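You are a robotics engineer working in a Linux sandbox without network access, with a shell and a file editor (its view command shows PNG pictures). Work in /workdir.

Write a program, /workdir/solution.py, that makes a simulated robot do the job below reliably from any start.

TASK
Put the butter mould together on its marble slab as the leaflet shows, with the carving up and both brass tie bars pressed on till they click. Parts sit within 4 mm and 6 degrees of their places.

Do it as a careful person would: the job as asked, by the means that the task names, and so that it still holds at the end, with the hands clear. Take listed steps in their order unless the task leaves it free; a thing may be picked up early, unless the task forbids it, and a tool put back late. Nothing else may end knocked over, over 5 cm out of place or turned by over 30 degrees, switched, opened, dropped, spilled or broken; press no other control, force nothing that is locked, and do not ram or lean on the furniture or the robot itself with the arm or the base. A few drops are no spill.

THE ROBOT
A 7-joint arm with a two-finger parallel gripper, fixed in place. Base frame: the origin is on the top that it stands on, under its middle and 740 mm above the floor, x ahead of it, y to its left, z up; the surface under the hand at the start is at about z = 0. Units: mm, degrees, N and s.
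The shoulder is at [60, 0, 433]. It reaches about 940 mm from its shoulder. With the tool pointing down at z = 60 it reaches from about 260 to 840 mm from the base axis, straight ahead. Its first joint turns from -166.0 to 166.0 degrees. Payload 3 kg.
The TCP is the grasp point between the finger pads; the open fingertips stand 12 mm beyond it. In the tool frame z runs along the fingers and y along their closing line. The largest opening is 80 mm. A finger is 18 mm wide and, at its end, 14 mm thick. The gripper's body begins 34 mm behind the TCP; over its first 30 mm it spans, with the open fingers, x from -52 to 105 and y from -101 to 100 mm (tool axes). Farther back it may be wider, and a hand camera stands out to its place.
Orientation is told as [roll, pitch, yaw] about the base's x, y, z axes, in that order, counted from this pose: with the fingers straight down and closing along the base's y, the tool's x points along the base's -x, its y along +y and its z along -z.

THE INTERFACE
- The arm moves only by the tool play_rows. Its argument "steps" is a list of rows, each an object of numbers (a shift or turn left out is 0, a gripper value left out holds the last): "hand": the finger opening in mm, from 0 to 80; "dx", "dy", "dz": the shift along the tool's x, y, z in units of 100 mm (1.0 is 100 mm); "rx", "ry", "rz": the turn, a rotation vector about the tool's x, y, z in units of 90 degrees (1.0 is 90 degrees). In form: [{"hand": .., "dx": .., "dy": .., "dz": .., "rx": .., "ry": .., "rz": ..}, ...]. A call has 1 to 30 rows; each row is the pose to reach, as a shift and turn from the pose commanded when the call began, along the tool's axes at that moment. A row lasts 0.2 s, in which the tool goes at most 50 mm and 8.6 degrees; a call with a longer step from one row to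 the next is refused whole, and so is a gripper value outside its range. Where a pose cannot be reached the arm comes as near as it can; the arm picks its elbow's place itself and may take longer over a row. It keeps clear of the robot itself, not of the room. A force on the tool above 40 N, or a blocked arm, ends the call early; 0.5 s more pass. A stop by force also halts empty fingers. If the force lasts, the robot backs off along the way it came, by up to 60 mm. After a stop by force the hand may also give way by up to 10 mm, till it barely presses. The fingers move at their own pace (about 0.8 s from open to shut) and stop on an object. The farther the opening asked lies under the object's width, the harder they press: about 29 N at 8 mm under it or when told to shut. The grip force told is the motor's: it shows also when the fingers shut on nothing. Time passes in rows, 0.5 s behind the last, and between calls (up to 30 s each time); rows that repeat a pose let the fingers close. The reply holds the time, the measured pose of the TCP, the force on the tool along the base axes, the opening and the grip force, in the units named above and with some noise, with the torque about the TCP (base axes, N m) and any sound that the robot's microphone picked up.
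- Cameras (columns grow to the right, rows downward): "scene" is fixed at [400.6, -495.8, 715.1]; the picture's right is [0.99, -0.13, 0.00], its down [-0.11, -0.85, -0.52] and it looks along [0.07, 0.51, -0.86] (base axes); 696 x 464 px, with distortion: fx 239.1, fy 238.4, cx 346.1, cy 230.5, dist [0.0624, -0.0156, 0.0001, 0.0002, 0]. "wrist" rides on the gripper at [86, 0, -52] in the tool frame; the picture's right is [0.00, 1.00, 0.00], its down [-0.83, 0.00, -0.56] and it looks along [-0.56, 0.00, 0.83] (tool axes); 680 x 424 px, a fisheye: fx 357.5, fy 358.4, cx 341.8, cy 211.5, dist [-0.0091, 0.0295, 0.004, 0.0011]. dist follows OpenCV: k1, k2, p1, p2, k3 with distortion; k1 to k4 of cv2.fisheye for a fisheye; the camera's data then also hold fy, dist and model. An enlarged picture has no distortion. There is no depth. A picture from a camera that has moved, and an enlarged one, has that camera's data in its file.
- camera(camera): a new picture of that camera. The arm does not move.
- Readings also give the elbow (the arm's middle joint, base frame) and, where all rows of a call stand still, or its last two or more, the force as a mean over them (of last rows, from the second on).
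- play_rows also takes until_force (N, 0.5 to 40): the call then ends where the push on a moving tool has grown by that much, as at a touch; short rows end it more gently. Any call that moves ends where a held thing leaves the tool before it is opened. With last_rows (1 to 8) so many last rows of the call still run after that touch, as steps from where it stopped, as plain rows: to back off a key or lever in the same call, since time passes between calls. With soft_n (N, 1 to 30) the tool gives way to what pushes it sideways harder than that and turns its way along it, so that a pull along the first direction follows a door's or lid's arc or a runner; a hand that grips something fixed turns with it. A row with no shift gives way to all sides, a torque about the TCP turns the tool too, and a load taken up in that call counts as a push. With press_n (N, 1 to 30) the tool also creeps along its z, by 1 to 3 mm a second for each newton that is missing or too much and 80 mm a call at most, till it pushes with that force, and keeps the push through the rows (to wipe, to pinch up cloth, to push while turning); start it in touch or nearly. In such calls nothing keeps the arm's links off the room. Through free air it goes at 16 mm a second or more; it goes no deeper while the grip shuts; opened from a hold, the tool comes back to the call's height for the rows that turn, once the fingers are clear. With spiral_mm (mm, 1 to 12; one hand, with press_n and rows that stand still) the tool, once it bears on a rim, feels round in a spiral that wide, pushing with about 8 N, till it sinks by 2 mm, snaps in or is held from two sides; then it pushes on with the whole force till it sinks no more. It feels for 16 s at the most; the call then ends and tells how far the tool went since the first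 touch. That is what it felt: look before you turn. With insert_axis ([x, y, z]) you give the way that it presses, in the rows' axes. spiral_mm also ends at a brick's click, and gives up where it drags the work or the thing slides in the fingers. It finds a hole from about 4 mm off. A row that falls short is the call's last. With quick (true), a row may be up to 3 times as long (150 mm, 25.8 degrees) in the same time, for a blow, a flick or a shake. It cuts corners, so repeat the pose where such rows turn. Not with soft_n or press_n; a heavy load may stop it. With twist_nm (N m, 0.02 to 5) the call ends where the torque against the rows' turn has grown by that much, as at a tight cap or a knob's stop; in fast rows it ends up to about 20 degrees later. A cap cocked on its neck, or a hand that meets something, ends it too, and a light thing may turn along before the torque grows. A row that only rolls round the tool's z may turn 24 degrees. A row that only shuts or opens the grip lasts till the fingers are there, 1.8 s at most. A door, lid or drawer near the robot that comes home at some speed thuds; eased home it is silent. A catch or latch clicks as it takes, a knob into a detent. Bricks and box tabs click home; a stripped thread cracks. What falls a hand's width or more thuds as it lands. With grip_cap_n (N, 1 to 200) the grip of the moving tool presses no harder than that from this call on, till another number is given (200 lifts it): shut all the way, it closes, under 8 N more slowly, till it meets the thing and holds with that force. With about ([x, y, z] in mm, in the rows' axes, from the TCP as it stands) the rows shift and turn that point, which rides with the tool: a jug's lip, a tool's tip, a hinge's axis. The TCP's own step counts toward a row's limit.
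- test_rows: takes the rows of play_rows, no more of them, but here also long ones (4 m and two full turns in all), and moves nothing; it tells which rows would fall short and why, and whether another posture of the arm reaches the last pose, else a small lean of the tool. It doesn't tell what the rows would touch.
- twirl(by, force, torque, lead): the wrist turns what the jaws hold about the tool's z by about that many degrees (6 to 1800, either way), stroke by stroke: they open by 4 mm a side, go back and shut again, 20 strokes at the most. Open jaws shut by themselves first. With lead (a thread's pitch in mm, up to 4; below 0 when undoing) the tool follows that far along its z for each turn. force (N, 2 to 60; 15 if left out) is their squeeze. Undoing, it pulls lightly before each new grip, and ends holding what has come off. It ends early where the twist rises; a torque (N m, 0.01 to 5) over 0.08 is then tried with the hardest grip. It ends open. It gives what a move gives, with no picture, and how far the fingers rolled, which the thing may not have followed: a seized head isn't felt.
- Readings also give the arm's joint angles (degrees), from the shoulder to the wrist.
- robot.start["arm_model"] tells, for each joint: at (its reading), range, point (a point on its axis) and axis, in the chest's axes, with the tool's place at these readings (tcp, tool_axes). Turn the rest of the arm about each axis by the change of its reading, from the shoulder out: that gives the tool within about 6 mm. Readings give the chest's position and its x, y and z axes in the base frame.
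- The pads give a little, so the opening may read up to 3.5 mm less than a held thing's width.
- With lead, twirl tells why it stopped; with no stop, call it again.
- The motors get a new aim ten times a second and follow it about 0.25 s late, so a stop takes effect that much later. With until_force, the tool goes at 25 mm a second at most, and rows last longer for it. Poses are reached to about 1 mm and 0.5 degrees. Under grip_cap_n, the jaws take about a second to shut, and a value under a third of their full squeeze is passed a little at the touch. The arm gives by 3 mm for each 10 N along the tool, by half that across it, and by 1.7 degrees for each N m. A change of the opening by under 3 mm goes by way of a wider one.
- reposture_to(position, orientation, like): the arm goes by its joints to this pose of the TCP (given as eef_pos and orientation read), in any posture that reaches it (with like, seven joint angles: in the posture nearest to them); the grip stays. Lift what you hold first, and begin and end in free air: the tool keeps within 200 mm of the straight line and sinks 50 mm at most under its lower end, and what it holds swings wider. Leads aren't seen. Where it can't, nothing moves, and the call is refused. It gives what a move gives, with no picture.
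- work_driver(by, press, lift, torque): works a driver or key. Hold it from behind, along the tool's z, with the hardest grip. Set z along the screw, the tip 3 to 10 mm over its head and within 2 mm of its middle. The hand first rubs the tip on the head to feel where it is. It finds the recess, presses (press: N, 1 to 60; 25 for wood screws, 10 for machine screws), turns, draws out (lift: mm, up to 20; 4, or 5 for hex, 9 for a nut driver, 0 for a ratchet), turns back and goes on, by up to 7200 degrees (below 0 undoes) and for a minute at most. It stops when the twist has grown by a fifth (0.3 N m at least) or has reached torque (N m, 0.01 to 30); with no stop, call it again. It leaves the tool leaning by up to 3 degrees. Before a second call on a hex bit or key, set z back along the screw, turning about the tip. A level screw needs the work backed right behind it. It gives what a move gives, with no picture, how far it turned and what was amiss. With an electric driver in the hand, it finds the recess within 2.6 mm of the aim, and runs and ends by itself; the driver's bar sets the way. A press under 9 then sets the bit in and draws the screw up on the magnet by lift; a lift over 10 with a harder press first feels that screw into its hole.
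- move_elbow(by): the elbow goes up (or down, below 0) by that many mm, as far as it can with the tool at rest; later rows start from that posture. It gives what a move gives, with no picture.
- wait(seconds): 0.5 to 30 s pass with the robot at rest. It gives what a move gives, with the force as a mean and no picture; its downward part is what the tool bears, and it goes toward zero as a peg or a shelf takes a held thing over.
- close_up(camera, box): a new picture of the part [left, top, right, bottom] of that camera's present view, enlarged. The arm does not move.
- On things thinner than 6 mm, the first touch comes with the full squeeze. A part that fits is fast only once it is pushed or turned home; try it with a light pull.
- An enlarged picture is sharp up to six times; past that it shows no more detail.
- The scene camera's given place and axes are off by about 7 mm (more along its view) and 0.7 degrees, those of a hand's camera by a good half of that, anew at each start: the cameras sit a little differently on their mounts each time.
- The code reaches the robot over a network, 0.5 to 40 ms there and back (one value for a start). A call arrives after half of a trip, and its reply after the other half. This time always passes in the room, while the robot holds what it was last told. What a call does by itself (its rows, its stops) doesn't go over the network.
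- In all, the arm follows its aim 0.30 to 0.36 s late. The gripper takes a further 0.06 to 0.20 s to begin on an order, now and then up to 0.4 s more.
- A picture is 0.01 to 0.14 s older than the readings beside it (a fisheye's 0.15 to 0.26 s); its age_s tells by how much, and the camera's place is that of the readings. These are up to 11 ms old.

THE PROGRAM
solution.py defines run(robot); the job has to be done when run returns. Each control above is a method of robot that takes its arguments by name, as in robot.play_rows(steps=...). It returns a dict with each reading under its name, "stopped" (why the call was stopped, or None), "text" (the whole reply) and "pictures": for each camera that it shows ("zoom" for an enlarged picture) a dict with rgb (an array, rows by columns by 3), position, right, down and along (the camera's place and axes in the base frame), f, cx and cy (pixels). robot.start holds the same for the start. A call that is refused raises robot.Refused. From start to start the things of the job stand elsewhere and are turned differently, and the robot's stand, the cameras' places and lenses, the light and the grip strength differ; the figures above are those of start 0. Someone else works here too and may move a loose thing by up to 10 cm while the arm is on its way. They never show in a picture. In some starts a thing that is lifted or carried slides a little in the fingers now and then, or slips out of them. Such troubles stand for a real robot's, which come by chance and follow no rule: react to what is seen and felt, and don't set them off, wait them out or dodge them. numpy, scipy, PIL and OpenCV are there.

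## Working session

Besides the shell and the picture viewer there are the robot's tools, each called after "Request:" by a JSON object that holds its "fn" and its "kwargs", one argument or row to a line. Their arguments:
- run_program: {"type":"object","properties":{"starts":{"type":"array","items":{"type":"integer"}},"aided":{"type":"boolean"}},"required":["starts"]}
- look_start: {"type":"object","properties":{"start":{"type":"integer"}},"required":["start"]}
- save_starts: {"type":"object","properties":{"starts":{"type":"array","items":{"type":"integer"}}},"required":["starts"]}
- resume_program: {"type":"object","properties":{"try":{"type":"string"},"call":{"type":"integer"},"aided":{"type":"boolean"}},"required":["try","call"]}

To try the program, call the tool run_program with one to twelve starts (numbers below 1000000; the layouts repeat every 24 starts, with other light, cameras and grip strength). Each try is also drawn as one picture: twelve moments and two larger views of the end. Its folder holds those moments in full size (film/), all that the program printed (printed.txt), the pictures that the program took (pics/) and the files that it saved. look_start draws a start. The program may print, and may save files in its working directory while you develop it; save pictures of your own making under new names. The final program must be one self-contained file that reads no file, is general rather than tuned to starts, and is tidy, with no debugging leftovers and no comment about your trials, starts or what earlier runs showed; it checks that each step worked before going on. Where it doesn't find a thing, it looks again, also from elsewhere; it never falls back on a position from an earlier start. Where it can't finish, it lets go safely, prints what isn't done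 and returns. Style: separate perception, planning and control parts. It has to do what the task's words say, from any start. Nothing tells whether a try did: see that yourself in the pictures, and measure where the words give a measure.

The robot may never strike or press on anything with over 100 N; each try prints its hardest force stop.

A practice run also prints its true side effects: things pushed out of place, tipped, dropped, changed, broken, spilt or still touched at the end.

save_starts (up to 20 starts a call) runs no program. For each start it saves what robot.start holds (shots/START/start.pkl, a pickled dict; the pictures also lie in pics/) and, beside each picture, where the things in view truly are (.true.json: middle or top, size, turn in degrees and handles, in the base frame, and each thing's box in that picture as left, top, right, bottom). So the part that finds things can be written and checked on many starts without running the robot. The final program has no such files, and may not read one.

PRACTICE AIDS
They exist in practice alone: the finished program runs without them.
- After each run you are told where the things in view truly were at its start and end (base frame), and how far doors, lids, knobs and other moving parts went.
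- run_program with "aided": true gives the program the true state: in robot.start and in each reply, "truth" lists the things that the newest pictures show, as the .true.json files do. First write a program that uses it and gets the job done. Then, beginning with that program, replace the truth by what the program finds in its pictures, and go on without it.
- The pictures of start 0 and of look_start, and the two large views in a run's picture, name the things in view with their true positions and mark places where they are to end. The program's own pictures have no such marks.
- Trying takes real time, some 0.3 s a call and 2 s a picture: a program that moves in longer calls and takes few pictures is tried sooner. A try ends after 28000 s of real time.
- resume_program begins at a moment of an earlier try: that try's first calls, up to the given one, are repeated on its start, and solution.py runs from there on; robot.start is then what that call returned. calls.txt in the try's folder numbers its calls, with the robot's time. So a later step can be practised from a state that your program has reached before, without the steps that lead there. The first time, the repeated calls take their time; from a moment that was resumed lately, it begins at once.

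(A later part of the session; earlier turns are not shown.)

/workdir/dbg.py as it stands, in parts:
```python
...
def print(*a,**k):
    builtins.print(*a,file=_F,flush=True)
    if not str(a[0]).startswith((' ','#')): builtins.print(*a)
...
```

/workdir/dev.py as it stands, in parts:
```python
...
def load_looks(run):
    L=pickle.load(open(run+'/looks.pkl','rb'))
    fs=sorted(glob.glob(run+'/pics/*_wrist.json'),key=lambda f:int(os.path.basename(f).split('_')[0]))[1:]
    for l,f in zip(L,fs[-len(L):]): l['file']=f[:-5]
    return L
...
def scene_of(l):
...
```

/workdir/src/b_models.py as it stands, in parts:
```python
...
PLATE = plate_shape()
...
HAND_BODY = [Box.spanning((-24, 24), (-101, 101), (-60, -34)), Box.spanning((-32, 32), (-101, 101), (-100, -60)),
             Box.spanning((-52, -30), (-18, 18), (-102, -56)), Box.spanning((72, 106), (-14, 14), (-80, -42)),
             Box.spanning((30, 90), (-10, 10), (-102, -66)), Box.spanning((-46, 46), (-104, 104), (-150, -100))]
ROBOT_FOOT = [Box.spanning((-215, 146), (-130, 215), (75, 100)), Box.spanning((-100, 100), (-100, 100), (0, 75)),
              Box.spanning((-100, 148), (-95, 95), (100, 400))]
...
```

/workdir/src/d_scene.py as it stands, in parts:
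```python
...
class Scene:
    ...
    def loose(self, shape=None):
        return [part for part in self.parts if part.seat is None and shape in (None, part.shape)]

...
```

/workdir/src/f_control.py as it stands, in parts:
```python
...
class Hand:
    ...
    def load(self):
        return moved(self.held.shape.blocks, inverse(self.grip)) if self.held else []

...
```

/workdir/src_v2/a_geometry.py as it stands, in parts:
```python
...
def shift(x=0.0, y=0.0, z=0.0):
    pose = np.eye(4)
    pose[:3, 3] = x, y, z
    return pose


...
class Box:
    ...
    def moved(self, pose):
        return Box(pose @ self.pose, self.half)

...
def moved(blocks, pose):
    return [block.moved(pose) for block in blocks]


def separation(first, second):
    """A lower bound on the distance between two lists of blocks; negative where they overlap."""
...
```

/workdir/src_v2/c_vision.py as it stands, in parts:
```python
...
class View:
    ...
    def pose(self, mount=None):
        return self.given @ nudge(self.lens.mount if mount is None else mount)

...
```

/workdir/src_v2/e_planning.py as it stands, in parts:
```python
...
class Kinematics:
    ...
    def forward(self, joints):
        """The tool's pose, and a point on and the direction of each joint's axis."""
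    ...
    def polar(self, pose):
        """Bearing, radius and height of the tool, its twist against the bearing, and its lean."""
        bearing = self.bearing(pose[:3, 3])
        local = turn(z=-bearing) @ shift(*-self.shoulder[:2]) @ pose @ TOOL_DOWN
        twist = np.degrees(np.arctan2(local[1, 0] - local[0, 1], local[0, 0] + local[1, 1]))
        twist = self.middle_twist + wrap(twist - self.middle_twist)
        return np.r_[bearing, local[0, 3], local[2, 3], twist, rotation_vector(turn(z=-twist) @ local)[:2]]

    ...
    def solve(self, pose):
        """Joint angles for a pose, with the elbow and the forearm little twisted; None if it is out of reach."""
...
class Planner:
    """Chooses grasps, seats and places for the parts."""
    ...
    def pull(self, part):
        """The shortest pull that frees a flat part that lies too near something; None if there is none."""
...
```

Request:
{"fn": "run_program", "kwargs": {
  "starts": [1,3,4,5,6,7,8,10,11,12,13,19],
  "aided": true
}}

```text
start 1: the program did not end by itself; ended at 80 s after 53 calls; force stops 0; side effects: none; picture: runs/018_start1/film.png
truly, at the start (base frame, mm): marble slab middle [249.0, 252.0, 43.0], turned -145.0 degrees; carved plate middle [216.0, 39.0, 8.0], turned -68.0 degrees; grooved side board middle [223.0, 685.0, 26.0], turned 0.0 degrees; dark end board middle [266.0, 463.0, 32.0], turned -87.0 degrees; grooved side board middle [464.0, 646.0, 26.0], turned 64.0 degrees; dark end board middle [268.0, 419.0, 32.0], turned -87.0 degrees; butter press middle [321.0, 38.0, 37.0], turned -100.0 degrees; brass tie bar middle [491.0, -26.0, 8.0], turned -62.0 degrees; brass tie bar middle [368.0, -87.0, 8.0], turned -145.0 degrees; board stand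 middle [265.0, 491.0, 9.0], turned -87.0 degrees; butter mould leaflet middle [537.0, 278.0, 133.0], turned -99.0 degrees
truly, at the end (base frame, mm): marble slab middle [249.0, 252.0, 43.0], turned -145.0 degrees; carved plate middle [216.0, 39.0, 8.0], turned -68.0 degrees; grooved side board middle [223.0, 685.0, 26.0], turned 0.0 degrees; dark end board middle [266.0, 463.0, 32.0], turned -87.0 degrees; grooved side board middle [464.0, 646.0, 26.0], turned 64.0 degrees; dark end board middle [268.0, 419.0, 32.0], turned -87.0 degrees; butter press middle [321.0, 38.0, 37.0], turned -100.0 degrees; brass tie bar middle [491.0, -26.0, 8.0], turned -62.0 degrees; brass tie bar middle [368.0, -87.0, 8.0], turned -145.0 degrees; board stand middle [265.0, 491.0, 9.0], turned -87.0 degrees; butter mould leaflet middle [537.0, 278.0, 133.0], turned -99.0 degrees

start 3: the program ran to its end; ended at 850 s after 564 calls; force stops 0; side effects: none; picture: runs/018_start3/film.png
truly, at the start (base frame, mm): marble slab middle [407.0, 249.0, 43.0], turned -2.0 degrees; carved plate middle [596.0, 167.0, 8.0], turned -11.0 degrees; grooved side board middle [351.0, 373.0, 26.0], turned -168.0 degrees; dark end board middle [203.0, 280.0, 32.0], turned 0.0 degrees; grooved side board middle [29.0, 329.0, 26.0], turned -99.0 degrees; dark end board middle [247.0, 280.0, 32.0], turned 0.0 degrees; butter press middle [639.0, 327.0, 37.0], turned 15.0 degrees; brass tie bar middle [785.0, 317.0, 8.0], turned 158.0 degrees; brass tie bar middle [866.0, 83.0, 8.0], turned 60.0 degrees; butter mould leaflet middle [374.0, 535.0, 133.0], turned 1.0 degrees; board stand middle [175.0, 280.0, 9.0], turned 0.0 degrees
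truly, at the end (base frame, mm): marble slab middle [407.0, 249.0, 43.0], turned -2.0 degrees; carved plate middle [407.0, 249.0, 32.0], turned -2.0 degrees; grooved side board middle [364.0, 361.0, 9.0], turned -172.0 degrees; dark end board middle [203.0, 280.0, 32.0], turned 0.0 degrees; grooved side board middle [405.0, 210.0, 50.0], turned -2.0 degrees; dark end board middle [247.0, 280.0, 32.0], turned 0.0 degrees; butter press middle [639.0, 327.0, 37.0], turned 15.0 degrees; brass tie bar middle [785.0, 317.0, 8.0], turned 158.0 degrees; brass tie bar middle [866.0, 83.0, 8.0], turned 60.0 degrees; butter mould leaflet middle [374.0, 535.0, 133.0], turned 1.0 degrees; board stand middle [175.0, 280.0, 9.0], turned 0.0 degrees
side board: the side board slipped out of the fingers
side board: the arm was held up on its way
side board: no side board was found
side board: no side board was found
side board: no side board was found
side board: no side board was found
side board: no side board was found
side board: no side board was found
side board: no side board was found
side board: no side board was found
side board: no side board was found
side board: no side board was found
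side board: no side board was found
side board: no side board was found
side board: no side board was found
side board: no side board was found
Not done: the side board and what follows it
END calls 564 t 849.8 cpu 85

start 4: the program ran to its end; ended at 557 s after 338 calls; force stops 0; side effects: none; picture: runs/018_start4/film.png
truly, at the start (base frame, mm): marble slab middle [347.0, 88.0, 43.0], turned -67.0 degrees; carved plate middle [245.0, -92.0, 8.0], turned -42.0 degrees; grooved side board middle [594.0, 296.0, 32.0], turned 170.0 degrees; dark end board middle [577.0, 198.0, 32.0], turned -100.0 degrees; grooved side board middle [585.0, 245.0, 32.0], turned 170.0 degrees; dark end board middle [569.0, 154.0, 32.0], turned -100.0 degrees; butter press middle [216.0, -226.0, 37.0], turned 176.0 degrees; brass tie bar middle [306.0, -394.0, 8.0], turned -139.0 degrees; brass tie bar middle [19.0, -229.0, 8.0], turned -131.0 degrees; butter mould leaflet middle [616.0, -110.0, 133.0], turned -141.0 degrees
truly, at the end (base frame, mm): marble slab middle [346.0, 88.0, 43.0], turned -67.0 degrees; carved plate middle [346.0, 88.0, 32.0], turned 114.0 degrees; grooved side board middle [382.0, 103.0, 50.0], turned 114.0 degrees; dark end board middle [369.0, 32.0, 50.0], turned -67.0 degrees; grooved side board middle [310.0, 72.0, 50.0], turned -67.0 degrees; dark end board middle [322.0, 143.0, 50.0], turned -66.0 degrees; butter press middle [347.0, 87.0, 77.0], turned -67.0 degrees; brass tie bar middle [316.0, 156.0, 84.0], turned -67.0 degrees; brass tie bar middle [376.0, 19.0, 84.0], turned -66.0 degrees; board stand middle [582.0, 228.0, 9.0], turned -101.0 degrees; butter mould leaflet middle [616.0, -110.0, 133.0],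 turned -141.0 degrees
END calls 338 t 557.0 cpu 49

start 5: the program ran to its end; ended at 622 s after 384 calls; force stops 0; side effects: none; picture: runs/018_start5/film.png
truly, at the start (base frame, mm): marble slab middle [417.0, 114.0, 43.0], turned 152.0 degrees; carved plate middle [255.0, 16.0, 8.0], turned -157.0 degrees; grooved side board middle [515.0, 331.0, 26.0], turned 31.0 degrees; dark end board middle [684.0, 163.0, 32.0], turned -123.0 degrees; grooved side board middle [725.0, 452.0, 26.0], turned 113.0 degrees; dark end board middle [660.0, 126.0, 32.0], turned -123.0 degrees; butter press middle [346.0, -146.0, 37.0], turned 13.0 degrees; brass tie bar middle [181.0, -170.0, 8.0], turned -67.0 degrees; brass tie bar middle [284.0, -264.0, 8.0], turned 55.0 degrees
truly, at the end (base frame, mm): marble slab middle [416.0, 114.0, 43.0], turned 152.0 degrees; carved plate middle [416.0, 114.0, 32.0], turned -28.0 degrees; grooved side board middle [397.0, 79.0, 50.0], turned -28.0 degrees; dark end board middle [362.0, 141.0, 50.0], turned 151.0 degrees; grooved side board middle [434.0, 148.0, 50.0], turned 152.0 degrees; dark end board middle [468.0, 85.0, 50.0], turned 152.0 degrees; butter press middle [417.0, 113.0, 77.0], turned 152.0 degrees; brass tie bar middle [482.0, 79.0, 84.0], turned -28.0 degrees; brass tie bar middle [349.0, 149.0, 84.0], turned 152.0 degrees; board stand middle [701.0, 191.0, 9.0], turned -121.0 degrees; butter mould leaflet middle [590.0, -195.0, 133.0], turned -144.0 degrees
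carved plate: the arm finds no way
butter press: the fingers missed the butter press
butter press: the butter press is no longer at its place
END calls 384 t 622.2 cpu 52

start 6: the program ran to its end; ended at 495 s after 306 calls; force stops 0; side effects: bm tie1 is still touched; picture: runs/018_start6/film.png
truly, at the start (base frame, mm): marble slab middle [347.0, -46.0, 43.0], turned -51.0 degrees; carved plate middle [371.0, -286.0, 8.0], turned -179.0 degrees; grooved side board middle [834.0, -289.0, 26.0], turned 145.0 degrees; dark end board middle [587.0, -270.0, 32.0], turned 158.0 degrees; grooved side board middle [790.0, -123.0, 26.0], turned -17.0 degrees; dark end board middle [547.0, -254.0, 32.0], turned 158.0 degrees; butter press middle [181.0, -265.0, 37.0], turned 148.0 degrees; brass tie bar middle [32.0, -175.0, 8.0], turned 164.0 degrees; brass tie bar middle [58.0, -345.0, 8.0], turned -133.0 degrees; butter mould leaflet middle [366.0, -504.0, 133.0], turned 174.0 degrees
truly, at the end (base frame, mm): marble slab middle [347.0, -46.0, 43.0], turned -51.0 degrees; carved plate middle [348.0, -46.0, 32.0], turned 129.0 degrees; grooved side board middle [378.0, -22.0, 50.0], turned 129.0 degrees; dark end board middle [310.0, 0.0, 50.0], turned 129.0 degrees; grooved side board middle [317.0, -71.0, 50.0], turned -51.0 degrees; dark end board middle [385.0, -94.0, 50.0], turned 129.0 degrees; butter press middle [181.0, -265.0, 37.0], turned 148.0 degrees; brass tie bar middle [32.0, -175.0, 8.0], turned 164.0 degrees; brass tie bar middle [393.0, -53.0, 221.0], turned -99.0 degrees; board stand middle [614.0, -281.0, 9.0], turned 157.0 degrees
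tie bar: the hand was held up on its way
tie bar: the hand was held up on its way
tie bar: the hand was held up on its way
tie bar: the hand was held up on its way
tie bar: the hand was held up on its way
tie bar: the hand was held up on its way
tie bar: the hand was held up on its way
tie bar: the hand was held up on its way
tie bar: the hand was held up on its way
tie bar: the hand was held up on its way
tie bar: the hand was held up on its way
tie bar: the hand was held up on its way
tie bar: the hand was held up on its way
tie bar: the hand was held up on its way
tie bar: the hand was held up on its way
Not done: the tie bar and what follows it
END calls 306 t 495.4 cpu 71

start 7: the program ran to its end; ended at 533 s after 329 calls; force stops 0; side effects: none; picture: runs/018_start7/film.png
truly, at the start (base frame, mm): marble slab middle [410.0, 144.0, 43.0], turned -36.0 degrees; carved plate middle [252.0, 30.0, 8.0], turned -116.0 degrees; grooved side board middle [839.0, 259.0, 26.0], turned 153.0 degrees; dark end board middle [581.0, 269.0, 32.0], turned -140.0 degrees; grooved side board middle [617.0, 300.0, 32.0], turned 130.0 degrees; dark end board middle [547.0, 241.0, 32.0], turned -140.0 degrees; butter press middle [372.0, -103.0, 37.0], turned -121.0 degrees; brass tie bar middle [277.0, -237.0, 8.0], turned -111.0 degrees; brass tie bar middle [97.0, -314.0, 8.0], turned -123.0 degrees; butter mould leaflet middle [652.0, -131.0, 133.0], turned -130.0 degrees; board stand middle [602.0, 287.0, 9.0], turned -140.0 degrees
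truly, at the end (base frame, mm): marble slab middle [410.0, 144.0, 43.0], turned -36.0 degrees; carved plate middle [409.0, 143.0, 32.0], turned -37.0 degrees; grooved side board middle [433.0, 175.0, 50.0], turned 144.0 degrees; dark end board middle [361.0, 179.0, 50.0], turned 145.0 degrees; grooved side board middle [386.0, 112.0, 50.0], turned -36.0 degrees; dark end board middle [457.0, 107.0, 50.0], turned 144.0 degrees; butter press middle [410.0, 144.0, 77.0], turned -37.0 degrees; brass tie bar middle [470.0, 99.0, 84.0], turned -36.0 degrees; brass tie bar middle [349.0, 188.0, 84.0], turned -36.0 degrees; board stand middle [603.0, 288.0, 9.0], turned -140.0 degrees; butter mould leaflet middle [652.0, -131.0, 133.0], turned -130.0 degrees
END calls 329 t 533.4 cpu 45

start 8: the program ran to its end; ended at 597 s after 379 calls; force stops 0; side effects: none; picture: runs/018_start8/film.png
truly, at the start (base frame, mm): marble slab middle [230.0, 491.0, 43.0], turned -89.0 degrees; carved plate middle [379.0, 367.0, 8.0], turned -95.0 degrees; grooved side board middle [237.0, 805.0, 32.0], turned -167.0 degrees; dark end board middle [260.0, 708.0, 32.0], turned -77.0 degrees; grooved side board middle [374.0, 596.0, 26.0], turned -105.0 degrees; dark end board middle [270.0, 665.0, 32.0], turned -77.0 degrees; butter press middle [349.0, 70.0, 37.0], turned -122.0 degrees; brass tie bar middle [461.0, 166.0, 8.0], turned 98.0 degrees; brass tie bar middle [204.0, 264.0, 8.0], turned 104.0 degrees
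truly, at the end (base frame, mm): marble slab middle [230.0, 491.0, 43.0], turned -89.0 degrees; carved plate middle [230.0, 491.0, 32.0], turned -89.0 degrees; grooved side board middle [270.0, 492.0, 50.0], turned 91.0 degrees; dark end board middle [233.0, 431.0, 50.0], turned -89.0 degrees; grooved side board middle [192.0, 490.0, 50.0], turned -89.0 degrees; dark end board middle [230.0, 551.0, 50.0], turned 91.0 degrees; butter press middle [231.0, 490.0, 77.0], turned -89.0 degrees; brass tie bar middle [228.0, 566.0, 84.0], turned -89.0 degrees; brass tie bar middle [232.0, 416.0, 84.0], turned 91.0 degrees; board stand middle [252.0, 742.0, 9.0], turned -76.0 degrees; butter mould leaflet middle [557.0, 431.0, 133.0], turned -97.0 degrees
END calls 379 t 597.4 cpu 53

start 10: the program ran to its end; ended at 764 s after 440 calls; force stops 0; side effects: none; picture: runs/018_start10/film.png
truly, at the start (base frame, mm): marble slab middle [224.0, 322.0, 43.0], turned -170.0 degrees; carved plate middle [195.0, 87.0, 8.0], turned -72.0 degrees; grooved side board middle [373.0, 370.0, 26.0], turned -90.0 degrees; dark end board middle [263.0, 502.0, 32.0], turned -85.0 degrees; grooved side board middle [221.0, 702.0, 26.0], turned 157.0 degrees; dark end board middle [267.0, 458.0, 32.0], turned -85.0 degrees; butter press middle [362.0, 158.0, 37.0], turned -86.0 degrees; brass tie bar middle [324.0, 15.0, 8.0], turned 75.0 degrees; brass tie bar middle [269.0, -121.0, 8.0], turned -46.0 degrees; board stand middle [260.0, 530.0, 9.0], turned -85.0 degrees; butter mould leaflet middle [556.0, 192.0, 133.0], turned -88.0 degrees
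truly, at the end (base frame, mm): marble slab middle [224.0, 321.0, 43.0], turned -170.0 degrees; carved plate middle [224.0, 321.0, 32.0], turned 11.0 degrees; grooved side board middle [217.0, 359.0, 50.0], turned -170.0 degrees; dark end board middle [165.0, 309.0, 50.0], turned -169.0 degrees; grooved side board middle [231.0, 282.0, 50.0], turned 10.0 degrees; dark end board middle [283.0, 331.0, 50.0], turned -169.0 degrees; butter press middle [225.0, 320.0, 77.0], turned 10.0 degrees; brass tie bar middle [298.0, 334.0, 84.0], turned -170.0 degrees; brass tie bar middle [150.0, 307.0, 84.0], turned 10.0 degrees; board stand middle [260.0, 532.0, 9.0], turned -85.0 degrees; butter mould leaflet middle [556.0, 192.0, 133.0], turned -88.0 degrees
end board: the end board slipped out of the fingers
end board: the end board slipped out of the fingers
tie bar: the tie bar slipped out of the fingers
butter press: the butter press is no longer at its place
END calls 440 t 763.6 cpu 81

start 11: the program ran to its end; ended at 302 s after 92 calls; force stops 0; side effects: none; picture: runs/018_start11/film.png
truly, at the start (base frame, mm): marble slab middle [490.0, 190.0, 43.0], turned -126.0 degrees; carved plate middle [200.0, 9.0, 8.0], turned 135.0 degrees; grooved side board middle [806.0, 423.0, 32.0], turned 137.0 degrees; dark end board middle [737.0, 351.0, 32.0], turned -133.0 degrees; grooved side board middle [519.0, 492.0, 26.0], turned 59.0 degrees; dark end board middle [707.0, 319.0, 32.0], turned -133.0 degrees; butter press middle [358.0, 16.0, 37.0], turned -144.0 degrees; brass tie bar middle [338.0, -141.0, 8.0], turned 6.0 degrees; brass tie bar middle [284.0, 125.0, 8.0], turned -65.0 degrees
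truly, at the end (base frame, mm): marble slab middle [490.0, 190.0, 43.0], turned -126.0 degrees; carved plate middle [200.0, 9.0, 8.0], turned 135.0 degrees; grooved side board middle [806.0, 423.0, 32.0], turned 137.0 degrees; dark end board middle [737.0, 351.0, 32.0], turned -133.0 degrees; grooved side board middle [519.0, 492.0, 26.0], turned 59.0 degrees; dark end board middle [707.0, 319.0, 32.0], turned -133.0 degrees; butter press middle [358.0, 16.0, 37.0], turned -144.0 degrees; brass tie bar middle [338.0, -141.0, 8.0], turned 6.0 degrees; brass tie bar middle [284.0, 125.0, 8.0], turned -65.0 degrees; butter mould leaflet middle [725.0, 27.0, 133.0], turned -149.0 degrees; board stand middle [756.0, 371.0, 9.0], turned -133.0 degrees
carved plate: the hand was held up on its way
carved plate: the hand was held up on its way
carved plate: the hand was held up on its way
carved plate: the hand was held up on its way
carved plate: the hand was held up on its way
carved plate: the hand was held up on its way
carved plate: the hand was held up on its way
carved plate: the hand was held up on its way
carved plate: the hand was held up on its way
carved plate: the hand was held up on its way
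carved plate: the hand was held up on its way
carved plate: the hand was held up on its way
carved plate: the hand was held up on its way
carved plate: the hand was held up on its way
carved plate: the hand was held up on its way
carved plate: the hand was held up on its way
Not done: the carved plate and what follows it
END calls 92 t 302.2 cpu 166

start 12: the program ran to its end; ended at 639 s after 391 calls; force stops 0; side effects: none; picture: runs/018_start12/film.png
truly, at the start (base frame, mm): marble slab middle [349.0, 98.0, 43.0], turned 152.0 degrees; carved plate middle [247.0, -73.0, 8.0], turned -116.0 degrees; grooved side board middle [815.0, 296.0, 26.0], turned 126.0 degrees; dark end board middle [596.0, 188.0, 32.0], turned -127.0 degrees; grooved side board middle [625.0, 226.0, 32.0], turned 143.0 degrees; dark end board middle [570.0, 152.0, 32.0], turned -127.0 degrees; butter press middle [335.0, -149.0, 37.0], turned -134.0 degrees; brass tie bar middle [308.0, -265.0, 8.0], turned 47.0 degrees; brass tie bar middle [179.0, -201.0, 8.0], turned -131.0 degrees; butter mould leaflet middle [687.0, -105.0, 133.0], turned -124.0 degrees
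truly, at the end (base frame, mm): marble slab middle [348.0, 97.0, 43.0], turned 152.0 degrees; carved plate middle [349.0, 97.0, 32.0], turned 151.0 degrees; grooved side board middle [367.0, 131.0, 50.0], turned 152.0 degrees; dark end board middle [295.0, 125.0, 50.0], turned 151.0 degrees; grooved side board middle [329.0, 62.0, 50.0], turned -28.0 degrees; dark end board middle [401.0, 67.0, 50.0], turned 151.0 degrees; butter press middle [349.0, 95.0, 77.0], turned -29.0 degrees; brass tie bar middle [282.0, 133.0, 84.0], turned 152.0 degrees; brass tie bar middle [414.0, 61.0, 84.0], turned -29.0 degrees; board stand middle [612.0, 208.0, 9.0], turned -128.0 degrees; butter mould leaflet middle [687.0, -105.0, 133.0], turned -124.0 degrees
END calls 391 t 639.4 cpu 54

start 13: the program ran to its end; ended at 645 s after 403 calls; force stops 0; side effects: none; picture: runs/018_start13/film.png
truly, at the start (base frame, mm): marble slab middle [493.0, 222.0, 43.0], turned 131.0 degrees; carved plate middle [358.0, 100.0, 8.0], turned -115.0 degrees; grooved side board middle [736.0, 402.0, 32.0], turned 131.0 degrees; dark end board middle [660.0, 337.0, 32.0], turned -139.0 degrees; grooved side board middle [696.0, 368.0, 32.0], turned 131.0 degrees; dark end board middle [627.0, 308.0, 32.0], turned -139.0 degrees; butter press middle [420.0, -38.0, 37.0], turned 47.0 degrees; brass tie bar middle [251.0, -137.0, 8.0], turned -34.0 degrees; brass tie bar middle [352.0, -144.0, 8.0], turned -22.0 degrees
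truly, at the end (base frame, mm): marble slab middle [493.0, 222.0, 43.0], turned 131.0 degrees; carved plate middle [493.0, 221.0, 32.0], turned -50.0 degrees; grooved side board middle [523.0, 247.0, 50.0], turned 130.0 degrees; dark end board middle [454.0, 267.0, 50.0], turned 130.0 degrees; grooved side board middle [463.0, 196.0, 50.0], turned -50.0 degrees; dark end board middle [531.0, 176.0, 50.0], turned 130.0 degrees; butter press middle [494.0, 221.0, 77.0], turned 130.0 degrees; brass tie bar middle [542.0, 165.0, 84.0], turned -50.0 degrees; brass tie bar middle [444.0, 279.0, 84.0], turned -50.0 degrees; board stand middle [681.0, 354.0, 9.0], turned -140.0 degrees; butter mould leaflet middle [668.0, -30.0, 133.0], turned -128.0 degrees
carved plate: the carved plate slipped out of the fingers
tie bar: the fingers missed the tie bar
tie bar: the tie bar is no longer at its place
END calls 403 t 645.0 cpu 56

start 19: the program ran to its end; ended at 281 s after 93 calls; force stops 0; side effects: none; picture: runs/018_start19/film.png
truly, at the start (base frame, mm): marble slab middle [419.0, 53.0, 43.0], turned -128.0 degrees; carved plate middle [205.0, -8.0, 8.0], turned -124.0 degrees; grooved side board middle [287.0, 186.0, 26.0], turned -121.0 degrees; dark end board middle [563.0, 308.0, 32.0], turned -159.0 degrees; grooved side board middle [608.0, 326.0, 32.0], turned 111.0 degrees; dark end board middle [522.0, 292.0, 32.0], turned -159.0 degrees; butter press middle [318.0, -144.0, 37.0], turned -109.0 degrees; brass tie bar middle [154.0, -364.0, 8.0], turned 70.0 degrees; brass tie bar middle [48.0, -205.0, 8.0], turned -51.0 degrees; butter mould leaflet middle [593.0, -193.0, 133.0], turned -131.0 degrees
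truly, at the end (base frame, mm): marble slab middle [419.0, 53.0, 43.0], turned -128.0 degrees; carved plate middle [205.0, -8.0, 8.0], turned -124.0 degrees; grooved side board middle [287.0, 186.0, 26.0], turned -121.0 degrees; dark end board middle [563.0, 308.0, 32.0], turned -159.0 degrees; grooved side board middle [608.0, 326.0, 32.0], turned 111.0 degrees; dark end board middle [522.0, 292.0, 32.0], turned -159.0 degrees; butter press middle [318.0, -144.0, 37.0], turned -109.0 degrees; brass tie bar middle [154.0, -364.0, 8.0], turned 70.0 degrees; brass tie bar middle [48.0, -205.0, 8.0], turned -51.0 degrees; butter mould leaflet middle [593.0, -193.0, 133.0], turned -131.0 degrees; board stand middle [589.0, 318.0, 9.0], turned -159.0 degrees
carved plate: the hand was held up on its way
carved plate: the hand was held up on its way
carved plate: the hand was held up on its way
carved plate: the hand was held up on its way
carved plate: the hand was held up on its way
carved plate: the hand was held up on its way
carved plate: the hand was held up on its way
carved plate: the hand was held up on its way
carved plate: the hand was held up on its way
carved plate: the hand was held up on its way
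carved plate: the hand was held up on its way
carved plate: the hand was held up on its way
carved plate: the hand was held up on its way
carved plate: the hand was held up on its way
carved plate: the hand was held up on its way
carved plate: the hand was held up on its way
Not done: the carved plate and what follows it
END calls 93 t 281.4 cpu 147
```

```bash
cd /workdir && tail -5 runs/018_start1/printed.txt | cut -c1-300; tail -3 runs/018_start1/log.txt | cut -c1-200; echo ---6; grep -A7 "install(tie bar)" runs/018_start6/log.txt | cut -c1-250 | head -14;  grep -m3 -B2 "held up" runs/018_start6/log.txt | cut -c1-250; echo ---11; grep -m2 -B5 "held up" runs/018_start11/log.txt | cut -c1-250; echo ---19; grep -m1 -B5 "held up" runs/018_start19/log.txt | cut -c1-250; echo ---5;  grep -m1 -B12 "finds no way" runs/018_start5/log.txt | cut -c1-250
```

```text
     posture [ 61.   6.  28. 110.  -2.  74.   2.] [ 88.   5.   0. 110.   0.  73.  -0.]
#31 t43 calibrate()
     posture [ 46.  16.  22. 127. -21.  46. -44.] [ 71.  15.  -3. 127. -11.  44. -50.]
---6
#242 t400 install(tie bar)
#242 t400 take(G(tie bar at [  56.2 -345.3] grip [ 0.  0. 15.] [  0.   0. 180.] roll 0))
     tie bar -> True [-2.1 -1.2  0.   0.  -0.  -0.6] sup 0.97 n115 d0.2
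#252 t422 line_up(P([75.  0. 76.] 90))
     tie bar -> True [ 0.5  0.6 -0.2 -0.4 -0.1  0.2] sup 0.88 n74 d0.8
     mould -> True [-0.5  0.7  0. ] z1.2 sup 0.81 n545 d0.1
   #259 play_rows pos [301.4, 11.5, 134.3] op 15.8: out of reach, approached as far as the arm can: row 1 (row 1: the arm would meet the robot's body; short by 8.0 mm and 0.0 degrees)
tie bar: the hand was held up on its way
     mould -> True [-0.5  0.7  0. ] z1.2 sup 0.81 n545 d0.1
   #259 play_rows pos [301.4, 11.5, 134.3] op 15.8: out of reach, approached as far as the arm can: row 1 (row 1: the arm would meet the robot's body; short by 8.0 mm and 0.0 degrees)
tie bar: the hand was held up on its way
--
     mould -> True [ 0.2 -0.1 -0. ] z1.1 sup 0.85 n541 d0.1
   #263 play_rows pos [301.2, 11.4, 134.2] op 15.8: out of reach, approached as far as the arm can: row 1 (row 1: the arm would meet the robot's body; short by 9.0 mm and 0.0 degrees)
tie bar: the hand was held up on its way
--
     mould -> True [ 0. -0.  0.] z1.1 sup 0.85 n538 d0.1
   #266 play_rows pos [301.2, 11.4, 134.2] op 15.8: out of reach, approached as far as the arm can: row 1 (row 1: the arm would meet the robot's body; short by 9.0 mm and 0.0 degrees)
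tie bar: the hand was held up on its way
---11
     carved plate -> True [ 0.   0.3  0.   0.  -0.   0.1] sup 0.82 n347 d0.2
     butter press -> True [-0.3  0.7  0.  -0.   0.  -0.2] sup 0.68 n722 d0.2
     scene: marble slab [490. 189.  -0.] 54, leaflet [682. 112.   0.] -150, board stand [755. 370.  -0.] -133, side board [518. 491.   0.] 59, side board [805. 422.   6.] 136, end board [706. 318.   6.] 136, end board [736. 349.   6.] 136, tie bar [ 
#54 t94 install(carved plate)
   #57 play_rows pos [216.9, -3.9, 79.6] op 0.2: out of reach, approached as far as the arm can: row 13 (row 13: the arm would meet the robot's body; short by 5.0 mm and 0.0 degrees)
carved plate: the hand was held up on its way
   #59 play_rows pos [216.9, -4.0, 79.6] op 0.2: out of reach, approached as far as the arm can: row 1 (row 1: the arm would meet the robot's body; short by 9.0 mm and 0.0 degrees)
carved plate: the hand was held up on its way
---19
     carved plate -> True [-0.  0.  0.  0. -0. -0.] sup 0.76 n473 d0.2
     butter press -> True [-0.6 -0.2  0.   0.  -0.  -0.1] sup 0.66 n761 d0.2
     scene: marble slab [420.  53.  -0.] 52, leaflet [ 520. -131.    0.] -132, board stand [590. 318.  -0.] -159, side board [609. 325.   6.] 111, side board [288. 186.   0.] -121, end board [523. 292.   6.] 111, end board [564. 308.   6.] 111, tie b
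#54 t89 install(carved plate)
   #57 play_rows pos [205.9, -28.3, 76.5] op 0.0: out of reach, approached as far as the arm can: row 12 (row 12: the arm would meet the robot's body; short by 9.0 mm and 0.0 degrees)
carved plate: the hand was held up on its way
---5
#68 t125 untangle(<<run_path>.Clearance object at 0x7fb912e6d7f0>)
   #69 play_rows pos [409.4, 106.1, 121.7] op 57.8: out of reach, approached as far as the arm can: row 1 (row 1: joint 6, 7 at its end (1 is at the shoulder); short by 17.0 mm and 0.0 degrees)
   #70 REFUSED reposture_to it found no way there; nothing moved
   #71 play_rows pos [410.8, 108.6, 119.3] op 57.8: out of reach, approached as far as the arm can: row 1 (row 1: joint 6, 7 at its end (1 is at the shoulder); short by 4.0 mm and 3.0 degrees)
#71 t127 untangle(<<run_path>.Clearance object at 0x7fb912e6d7f0>)
   #72 play_rows pos [409.4, 108.6, 129.4] op 57.8: out of reach, approached as far as the arm can: row 1 (row 1: joint 6, 7 at its end (1 is at the shoulder); short by 12.0 mm and 1.0 degrees)
   #73 REFUSED reposture_to it found no way there; nothing moved
   #74 play_rows pos [410.2, 109.8, 127.0] op 57.8: out of reach, approached as far as the arm can: row 1 (row 1: joint 7 at its end (1 is at the shoulder); short by 5.0 mm and 3.0 degrees)
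#74 t128 untangle(<<run_path>.Clearance object at 0x7fb912e6d7f0>)
   #75 play_rows pos [409.1, 109.5, 129.7] op 57.8: out of reach, approached as far as the arm can: row 1 (row 1: joint 7 at its end (1 is at the shoulder); short by 23.0 mm and 0.0 degrees)
   #76 REFUSED reposture_to it found no way there; nothing moved
   #77 play_rows pos [411.8, 111.6, 127.4] op 57.8: out of reach, approached as far as the arm can: row 1 (row 1: joint 7 at its end (1 is at the shoulder); short by 12.0 mm and 5.0 degrees)
carved plate: the arm finds no way
```

```bash
cd /workdir && for s in 3 10 13; do echo --- $s; grep -B5 -A2 "slipped" runs/018_start$s/log.txt | grep -v -E "posture|elbow by" | cut -c1-200; done; grep -h "elbow by" runs/018_start4/log.txt | head -8 | cut -c1-200; grep -c "elbow by" runs/018_start*/log.txt | tr '\n' ' '; grep -h "leant" runs/018*/log.txt | head
```

```text
--- 3
     seating [ 0.2 -0.5  0.1 -0.7  0.   0.4] sup 0.87 n212 d0.8
#127 t212 install(side board)
#127 t212 take(G(side board at [349.8 373.2] grip [-12.   0.  38.] [ 0. 10.  0.] roll 0))
     side board -> True [-0.2  0.   0.   0.  -0.  -0. ] sup 0.96 n209 d0.2
side board: the side board slipped out of the fingers
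#140 t237 search(side board)
   #141 play_rows pos [362.1, 375.7, 122.5] op 0.0: stopped in row 2: the held thing left the tool; the commanded pose is now the measured one
--- 10
     seating [-0.1 -0.8  0.3 -0.2  0.  -0.1] sup 0.91 n213 d1.1
#208 t389 install(end board)
#208 t389 take(G(end board at [261.8 502.6] grip [-12.   0.  40.] [  0.   0. 180.] roll 0))
     end board -> True [ 0.5  0.   0.  -0.  -0.  -0.2] sup 0.50 n92 d0.5
end board: the end board slipped out of the fingers
#218 t411 take(G(end board at [265.6 458.6] grip [-12.   0.  52.] [  0.   0. 180.] roll 0))
     end board -> True [ 0.5  0.4 -0.   0.  -0.  -0.5] sup 0.68 n75 d0.5
#229 t429 line_up(P([-60.   0.  24.] -90))
   #230 play_rows pos [253.3, 456.9, 151.1] op 0.0: stopped in row 1: the held thing left the tool; the commanded pose is now the measured one
end board: the end board slipped out of the fingers
#230 t431 search(end board)
     scene: marble slab [223. 322.   0.] 10, leaflet [460. 190.   0.] -90, board stand [259. 531.   0.] -85, tie bar [ 370. -113.    0.] -105, tie bar [ 267. -120.    0.] 44, butter press [361. 157.  
--
#300 t546 install(tie bar)
#300 t546 take(G(tie bar at [ 370.1 -113.1] grip [ 0.  0. 15.] [  0.   0. 180.] roll 0))
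     tie bar -> True [-2.3 -0.1  0.   0.   0.   0. ] sup 0.94 n121 d0.3
#312 t569 line_up(P([-75.   0.  76.] -90))
   #314 play_rows pos [376.9, 75.4, 123.1] op 0.0: heard: thud | stopped in row 9: the held thing left the tool; the commanded pose is now the measured one
tie bar: the tie bar slipped out of the fingers
#314 t572 take(G(tie bar at [ 266.9 -119.7] grip [ 0.   0.  16.6] [ 0. 10.  0.] roll 0))
     tie bar -> True [ 1.  -1.2  0.  -0.  -0.  -0.3] sup 0.94 n115 d0.3
--- 13
     scene: marble slab [493. 222.  -0.] 130, leaflet [589.  31.   0.] -129, board stand [681. 355.  -0.] -140, side board [698. 366.   6.] 130, side board [737. 400.   6.] 130, end board [626. 309.  
#53 t87 install(carved plate)
#53 t87 take(G(carved plate at [357.3  98.7] grip [ 0.  0. 15.] [0. 0. 0.] roll 0))
     carved plate -> True [ 0.9 -0.6  0.  -0.  -0.  -0.2] sup 0.90 n251 d0.1
   #68 play_rows pos [357.9, 99.5, 39.7] op 0.0: stopped in row 7: the held thing left the tool; the commanded pose is now the measured one
carved plate: the carved plate slipped out of the fingers
#68 t123 search(carved plate)
     carved plate -> True [ 0.  0. -0.  0. -0. -0.] sup 0.50 n599 d0.2
     elbow by 91 [165.  289.6 541.5] -> [253.6 181.5 623.1] [ 83.  62. -57. 108.  68.  53.   1.] -> [ 49.  40. -18. 113.  23.  31.  25.] tool 0.4 0.2
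     elbow by 15 [107.9 115.5 733.2] -> [128.7  63.7 744.8] [ 108.   15.  -80.  162.   45.   21. -127.] -> [ 103.    6.  -80.  164.   22.   16. -111.] tool 0.9 0.1
     elbow by 117 [-34.7 230.5 643.2] -> [ 33.8  59.6 755. ] [ 131.   51. -100.  164.   60.   62.  -42.] -> [ 164.   19. -141.  168.   20.   39.  -14.] tool 0.7 0.2
runs/018_start1/log.txt:0 runs/018_start10/log.txt:2 runs/018_start11/log.txt:0 runs/018_start12/log.txt:5 runs/018_start13/log.txt:2 runs/018_start19/log.txt:0 runs/018_start3/log.txt:1 runs/018_start4/log.txt:3 runs/018_start5/log.txt:4 runs/018_start6/log.txt:4 runs/018_start7/log.txt:5 runs/018_start8/log.txt:3 
```

```bash
cd /workdir && cat runs/018_start1/printed.txt | head; free -m | head -2; grep -A3 "#252" runs/018_start6/log.txt | cut -c1-200; grep -A3 "install(carved" runs/018_start11/log.txt | cut -c1-200;  grep -A3 "install(carved" runs/018_start19/log.txt | cut -c1-200; sed -n '/line_up/,+6p' runs/018_start5/log.txt | head -8 | cut -c1-220; grep -c reposture runs/01[1-5]*/calls.txt; grep -B1 reposture runs/012_start9/calls.txt | head -12; python3 - <<'E'
import pickle
s=pickle.load(open('/workdir/shots/0/start.pkl','rb')); print(s['arm_model'])
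E
```

```text
               total        used        free      shared  buff/cache   available
Mem:            3991         348        3636          13         227        3643
#252 t422 line_up(P([75.  0. 76.] 90))
     tie bar -> True [ 0.5  0.6 -0.2 -0.4 -0.1  0.2] sup 0.88 n74 d0.8
     mould -> True [-0.5  0.7  0. ] z1.2 sup 0.81 n545 d0.1
   #259 play_rows pos [301.4, 11.5, 134.3] op 15.8: out of reach, approached as far as the arm can: row 1 (row 1: the arm would meet the robot's body; short by 8.0 mm and 0.0 degrees)
#54 t94 install(carved plate)
   #57 play_rows pos [216.9, -3.9, 79.6] op 0.2: out of reach, approached as far as the arm can: row 13 (row 13: the arm would meet the robot's body; short by 5.0 mm and 0.0 degrees)
carved plate: the hand was held up on its way
   #59 play_rows pos [216.9, -4.0, 79.6] op 0.2: out of reach, approached as far as the arm can: row 1 (row 1: the arm would meet the robot's body; short by 9.0 mm and 0.0 degrees)
#54 t89 install(carved plate)
   #57 play_rows pos [205.9, -28.3, 76.5] op 0.0: out of reach, approached as far as the arm can: row 12 (row 12: the arm would meet the robot's body; short by 9.0 mm and 0.0 degrees)
carved plate: the hand was held up on its way
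   #59 play_rows pos [206.0, -28.3, 76.5] op 0.0: out of reach, approached as far as the arm can: row 1 (row 1: the arm would meet the robot's body; short by 9.0 mm and 0.0 degrees)
#65 t117 line_up(P([ 0.  0. 24.] 0))
   #68 play_rows pos [410.7, 106.5, 114.6] op 57.8: out of reach, approached as far as the arm can: row 18 (row 18: joint 6, 7 at its end (1 is at the shoulder); short by 4.0 mm and 3.0 degrees)
#68 t125 untangle(<<run_path>.Clearance object at 0x7fb912e6d7f0>)
   #69 play_rows pos [409.4, 106.1, 121.7] op 57.8: out of reach, approached as far as the arm can: row 1 (row 1: joint 6, 7 at its end (1 is at the shoulder); short by 17.0 mm and 0.0 degrees)
   #70 REFUSED reposture_to it found no way there; nothing moved
   #71 play_rows pos [410.8, 108.6, 119.3] op 57.8: out of reach, approached as far as the arm can: row 1 (row 1: joint 6, 7 at its end (1 is at the shoulder); short by 4.0 mm and 3.0 degrees)
#71 t127 untangle(<<run_path>.Clearance object at 0x7fb912e6d7f0>)
#77 t130 line_up(P([ 0.  0. 24.] 0))
runs/011_start9/calls.txt:9
runs/012_start9/calls.txt:38
runs/013_start9/calls.txt:53
runs/014_start9/calls.txt:20
runs/015_start9/calls.txt:6
1 1.2 s play_rows
2 3.2 s reposture_to
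3 5.2 s reposture_to
--
5 6.2 s camera
6 9.4 s reposture_to
--
8 10.4 s camera
9 13.0 s reposture_to
10 15.1 s reposture_to
--
12 16.1 s camera
{'at': [52.04, 2.49, 0.0, 138.2, -0.01, 39.31, 52.04], 'range': [[-164.0, 164.0], [-99.0, 99.0], [-164.0, 164.0], [6.0, 174.0], [-164.0, 164.0], [-33.0, 179.0], [-209.0, 119.0]], 'point': [[60.0, 0.0, 0.0], [60.0, 0.0, 0.0], [68.4, 10.8, 315.7], [119.1, 75.8, 312.2], [308.1, 317.9, 67.3], [308.1, 317.9, 67.3], [362.2, 387.3, -39.7]], 'axis': [[0.0, 0.0, 1.0], [-0.7885, 0.6151, 0.0], [0.0267, 0.0342, 0.9991], [-0.7884, 0.6151, 0.0], [0.3897, 0.4995, -0.7737], [-0.7885, 0.6151, -0.0001], [0.0001, 0.0, -1.0]], 'slides': [False, False, False, False, False, False, False], 'tcp': [362.2, 387.3, -139.7], 'tool_axes': [[-1.0, -0.0001, -0.0001], [-0.0001, 1.0, 0.0], [0.0001, 0.0, -1.0]]}
```

```bash
cd /workdir && export OMP_NUM_THREADS=1 OPENBLAS_NUM_THREADS=1; cat > t3.py <<'E'
from dev import *
K=Kinematics(pickle.load(open('shots/0/start.pkl','rb')))
rows=[]
for run in sorted(glob.glob('runs/01[678]*')):
    if not os.path.exists(run+'/looks.pkl'): continue
    for l in pickle.load(open(run+'/looks.pkl','rb')):
        T=l['tool']
        if np.hypot(T[0,3]-60,T[1,3])>330: continue
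        q=K.solve(T)
        if q is None: print('none',run,l['n'],K.polar(T)); continue
        _,P,A=K.forward(q); w=P[4]-K.shoulder
        rows.append((np.hypot(*w[:2]),w[2],run[5:],l['n'],K.polar(T).round(),q.round(),separation(moved(HAND_BODY,T),ROBOT_FOOT)))
rows.sort(key=lambda r:r[0])
for r in rows[:14]: print('%.0f %.0f'%r[:2],*r[2:6],'%.0f'%r[6])
for run,n in(('runs/018_start6',259),('runs/018_start11',57),('runs/018_start19',57)):
    L=load_looks(run); l=[l for l in L if l['n']<n][-1]; sc,held=scene_of(l); pl=Planner(K,sc)
    if held: T=l['tool'].copy(); T[:3,3]=(301.4,11.5,134.3)
    else:
        l=L[-1]; sc,held=scene_of(l); pl=Planner(K,sc); m=pl.pull(sc.loose(PLATE)[0]); T=shift(z=40)@m.part.pose@m.touch
    q=K.solve(T); _,P,A=K.forward(q); w=P[4]-K.shoulder
    print(run,T[:3,3],K.polar(T),q,np.hypot(*w[:2]),w[2],separation(moved(HAND_BODY,T),ROBOT_FOOT))
E
python3 t3.py
```

```text
163 -145 018_start10 81 [ 39. 175.  70. 144.  -0. -10.] [  -4.   42.   43.  173.   54.  -28. -200.] 7
177 -127 018_start12 305 [-58. 257.  99.  16.  -0.  -0.] [-71.  22.  20. 173.  27. -16. -38.] 41
178 -126 016_start9 247 [-83. 262. 100.  31.   0.   0.] [-91.  21.  13. 173.  18. -14. -46.] 42
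179 -125 017_start0 350 [-62. 259. 100. 169.   0.  -0.] [ -72.   21.   16.  173.   23.  -14. -187.] 57
179 -125 018_start10 59 [  3. 264. 100. -18.   0.   1.] [ -3.  21.   9. 173.  12. -13.   9.] 70
180 -179 017_start0 131 [ 29. 276.  53. 106.  -0.  10.] [  52.   37.  -10.  167.   10.  -24. -100.] 32
180 -152 017_start0 127 [ 29. 277.  82. 106.  -0.  11.] [  56.   29.  -13.  170.   13.  -20. -103.] 32
182 -121 017_start1 337 [ 58. 244. 106.  67.  -1.  -0.] [ 85.  25. -37. 173. -48. -20. -28.] 14
183 -119 017_start0 330 [ 38. 267. 106.   7.  -0.   0.] [ 45.  19. -11. 173. -16. -12.   6.] 37
183 -151 017_start0 73 [ 29. 280.  82. 106.  -0.  10.] [  55.   29.  -13.  170.   11.  -19. -103.] 34
184 -117 018_start12 285 [ 31. 262. 108.  29.  -0.   0.] [ 44.  19. -20. 173. -29. -13.  -7.] 42
184 -117 018_start13 303 [-26. 237.  99.  80.  -0.  10.] [ 21.  28. -46. 173. -43. -15. -34.] 24
185 -116 018_start13 315 [-29. 237. 100.  84.  -0.  10.] [ 20.  29. -48. 173. -45. -16. -35.] 17
185 -116 017_start1 116 [  6. 236. 100. 103.   0. -10.] [ -39.   26.   45.  173.   43.  -12. -148.] 39
runs/018_start6 [301.4  11.5 134.3] [  2.7  241.67 134.3   36.3   -0.2    0.1 ] [ 25.39  13.39 -39.44 173.   -67.18  -8.97  14.66] 198.17152025991544 -91.31869757935709 52.07587016719978
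runs/018_start11 [183.43  -2.74  70.35] [ -1.32 123.46  70.35 181.29   0.   -20.  ] [   9.49   33.11  -26.53  172.75  -69.64   -9.43 -127.76] 160.804422876893 -149.60272761713435 5.7092129706413175
runs/018_start19 [188.69 -24.84  70.35] [-10.97 131.09  70.35 186.66  -0.   -20.  ] [  -0.78   30.99  -23.87  173.    -64.86   -6.13 -135.47] 161.61268982745236 -146.60540557382797 9.714388875400857
```

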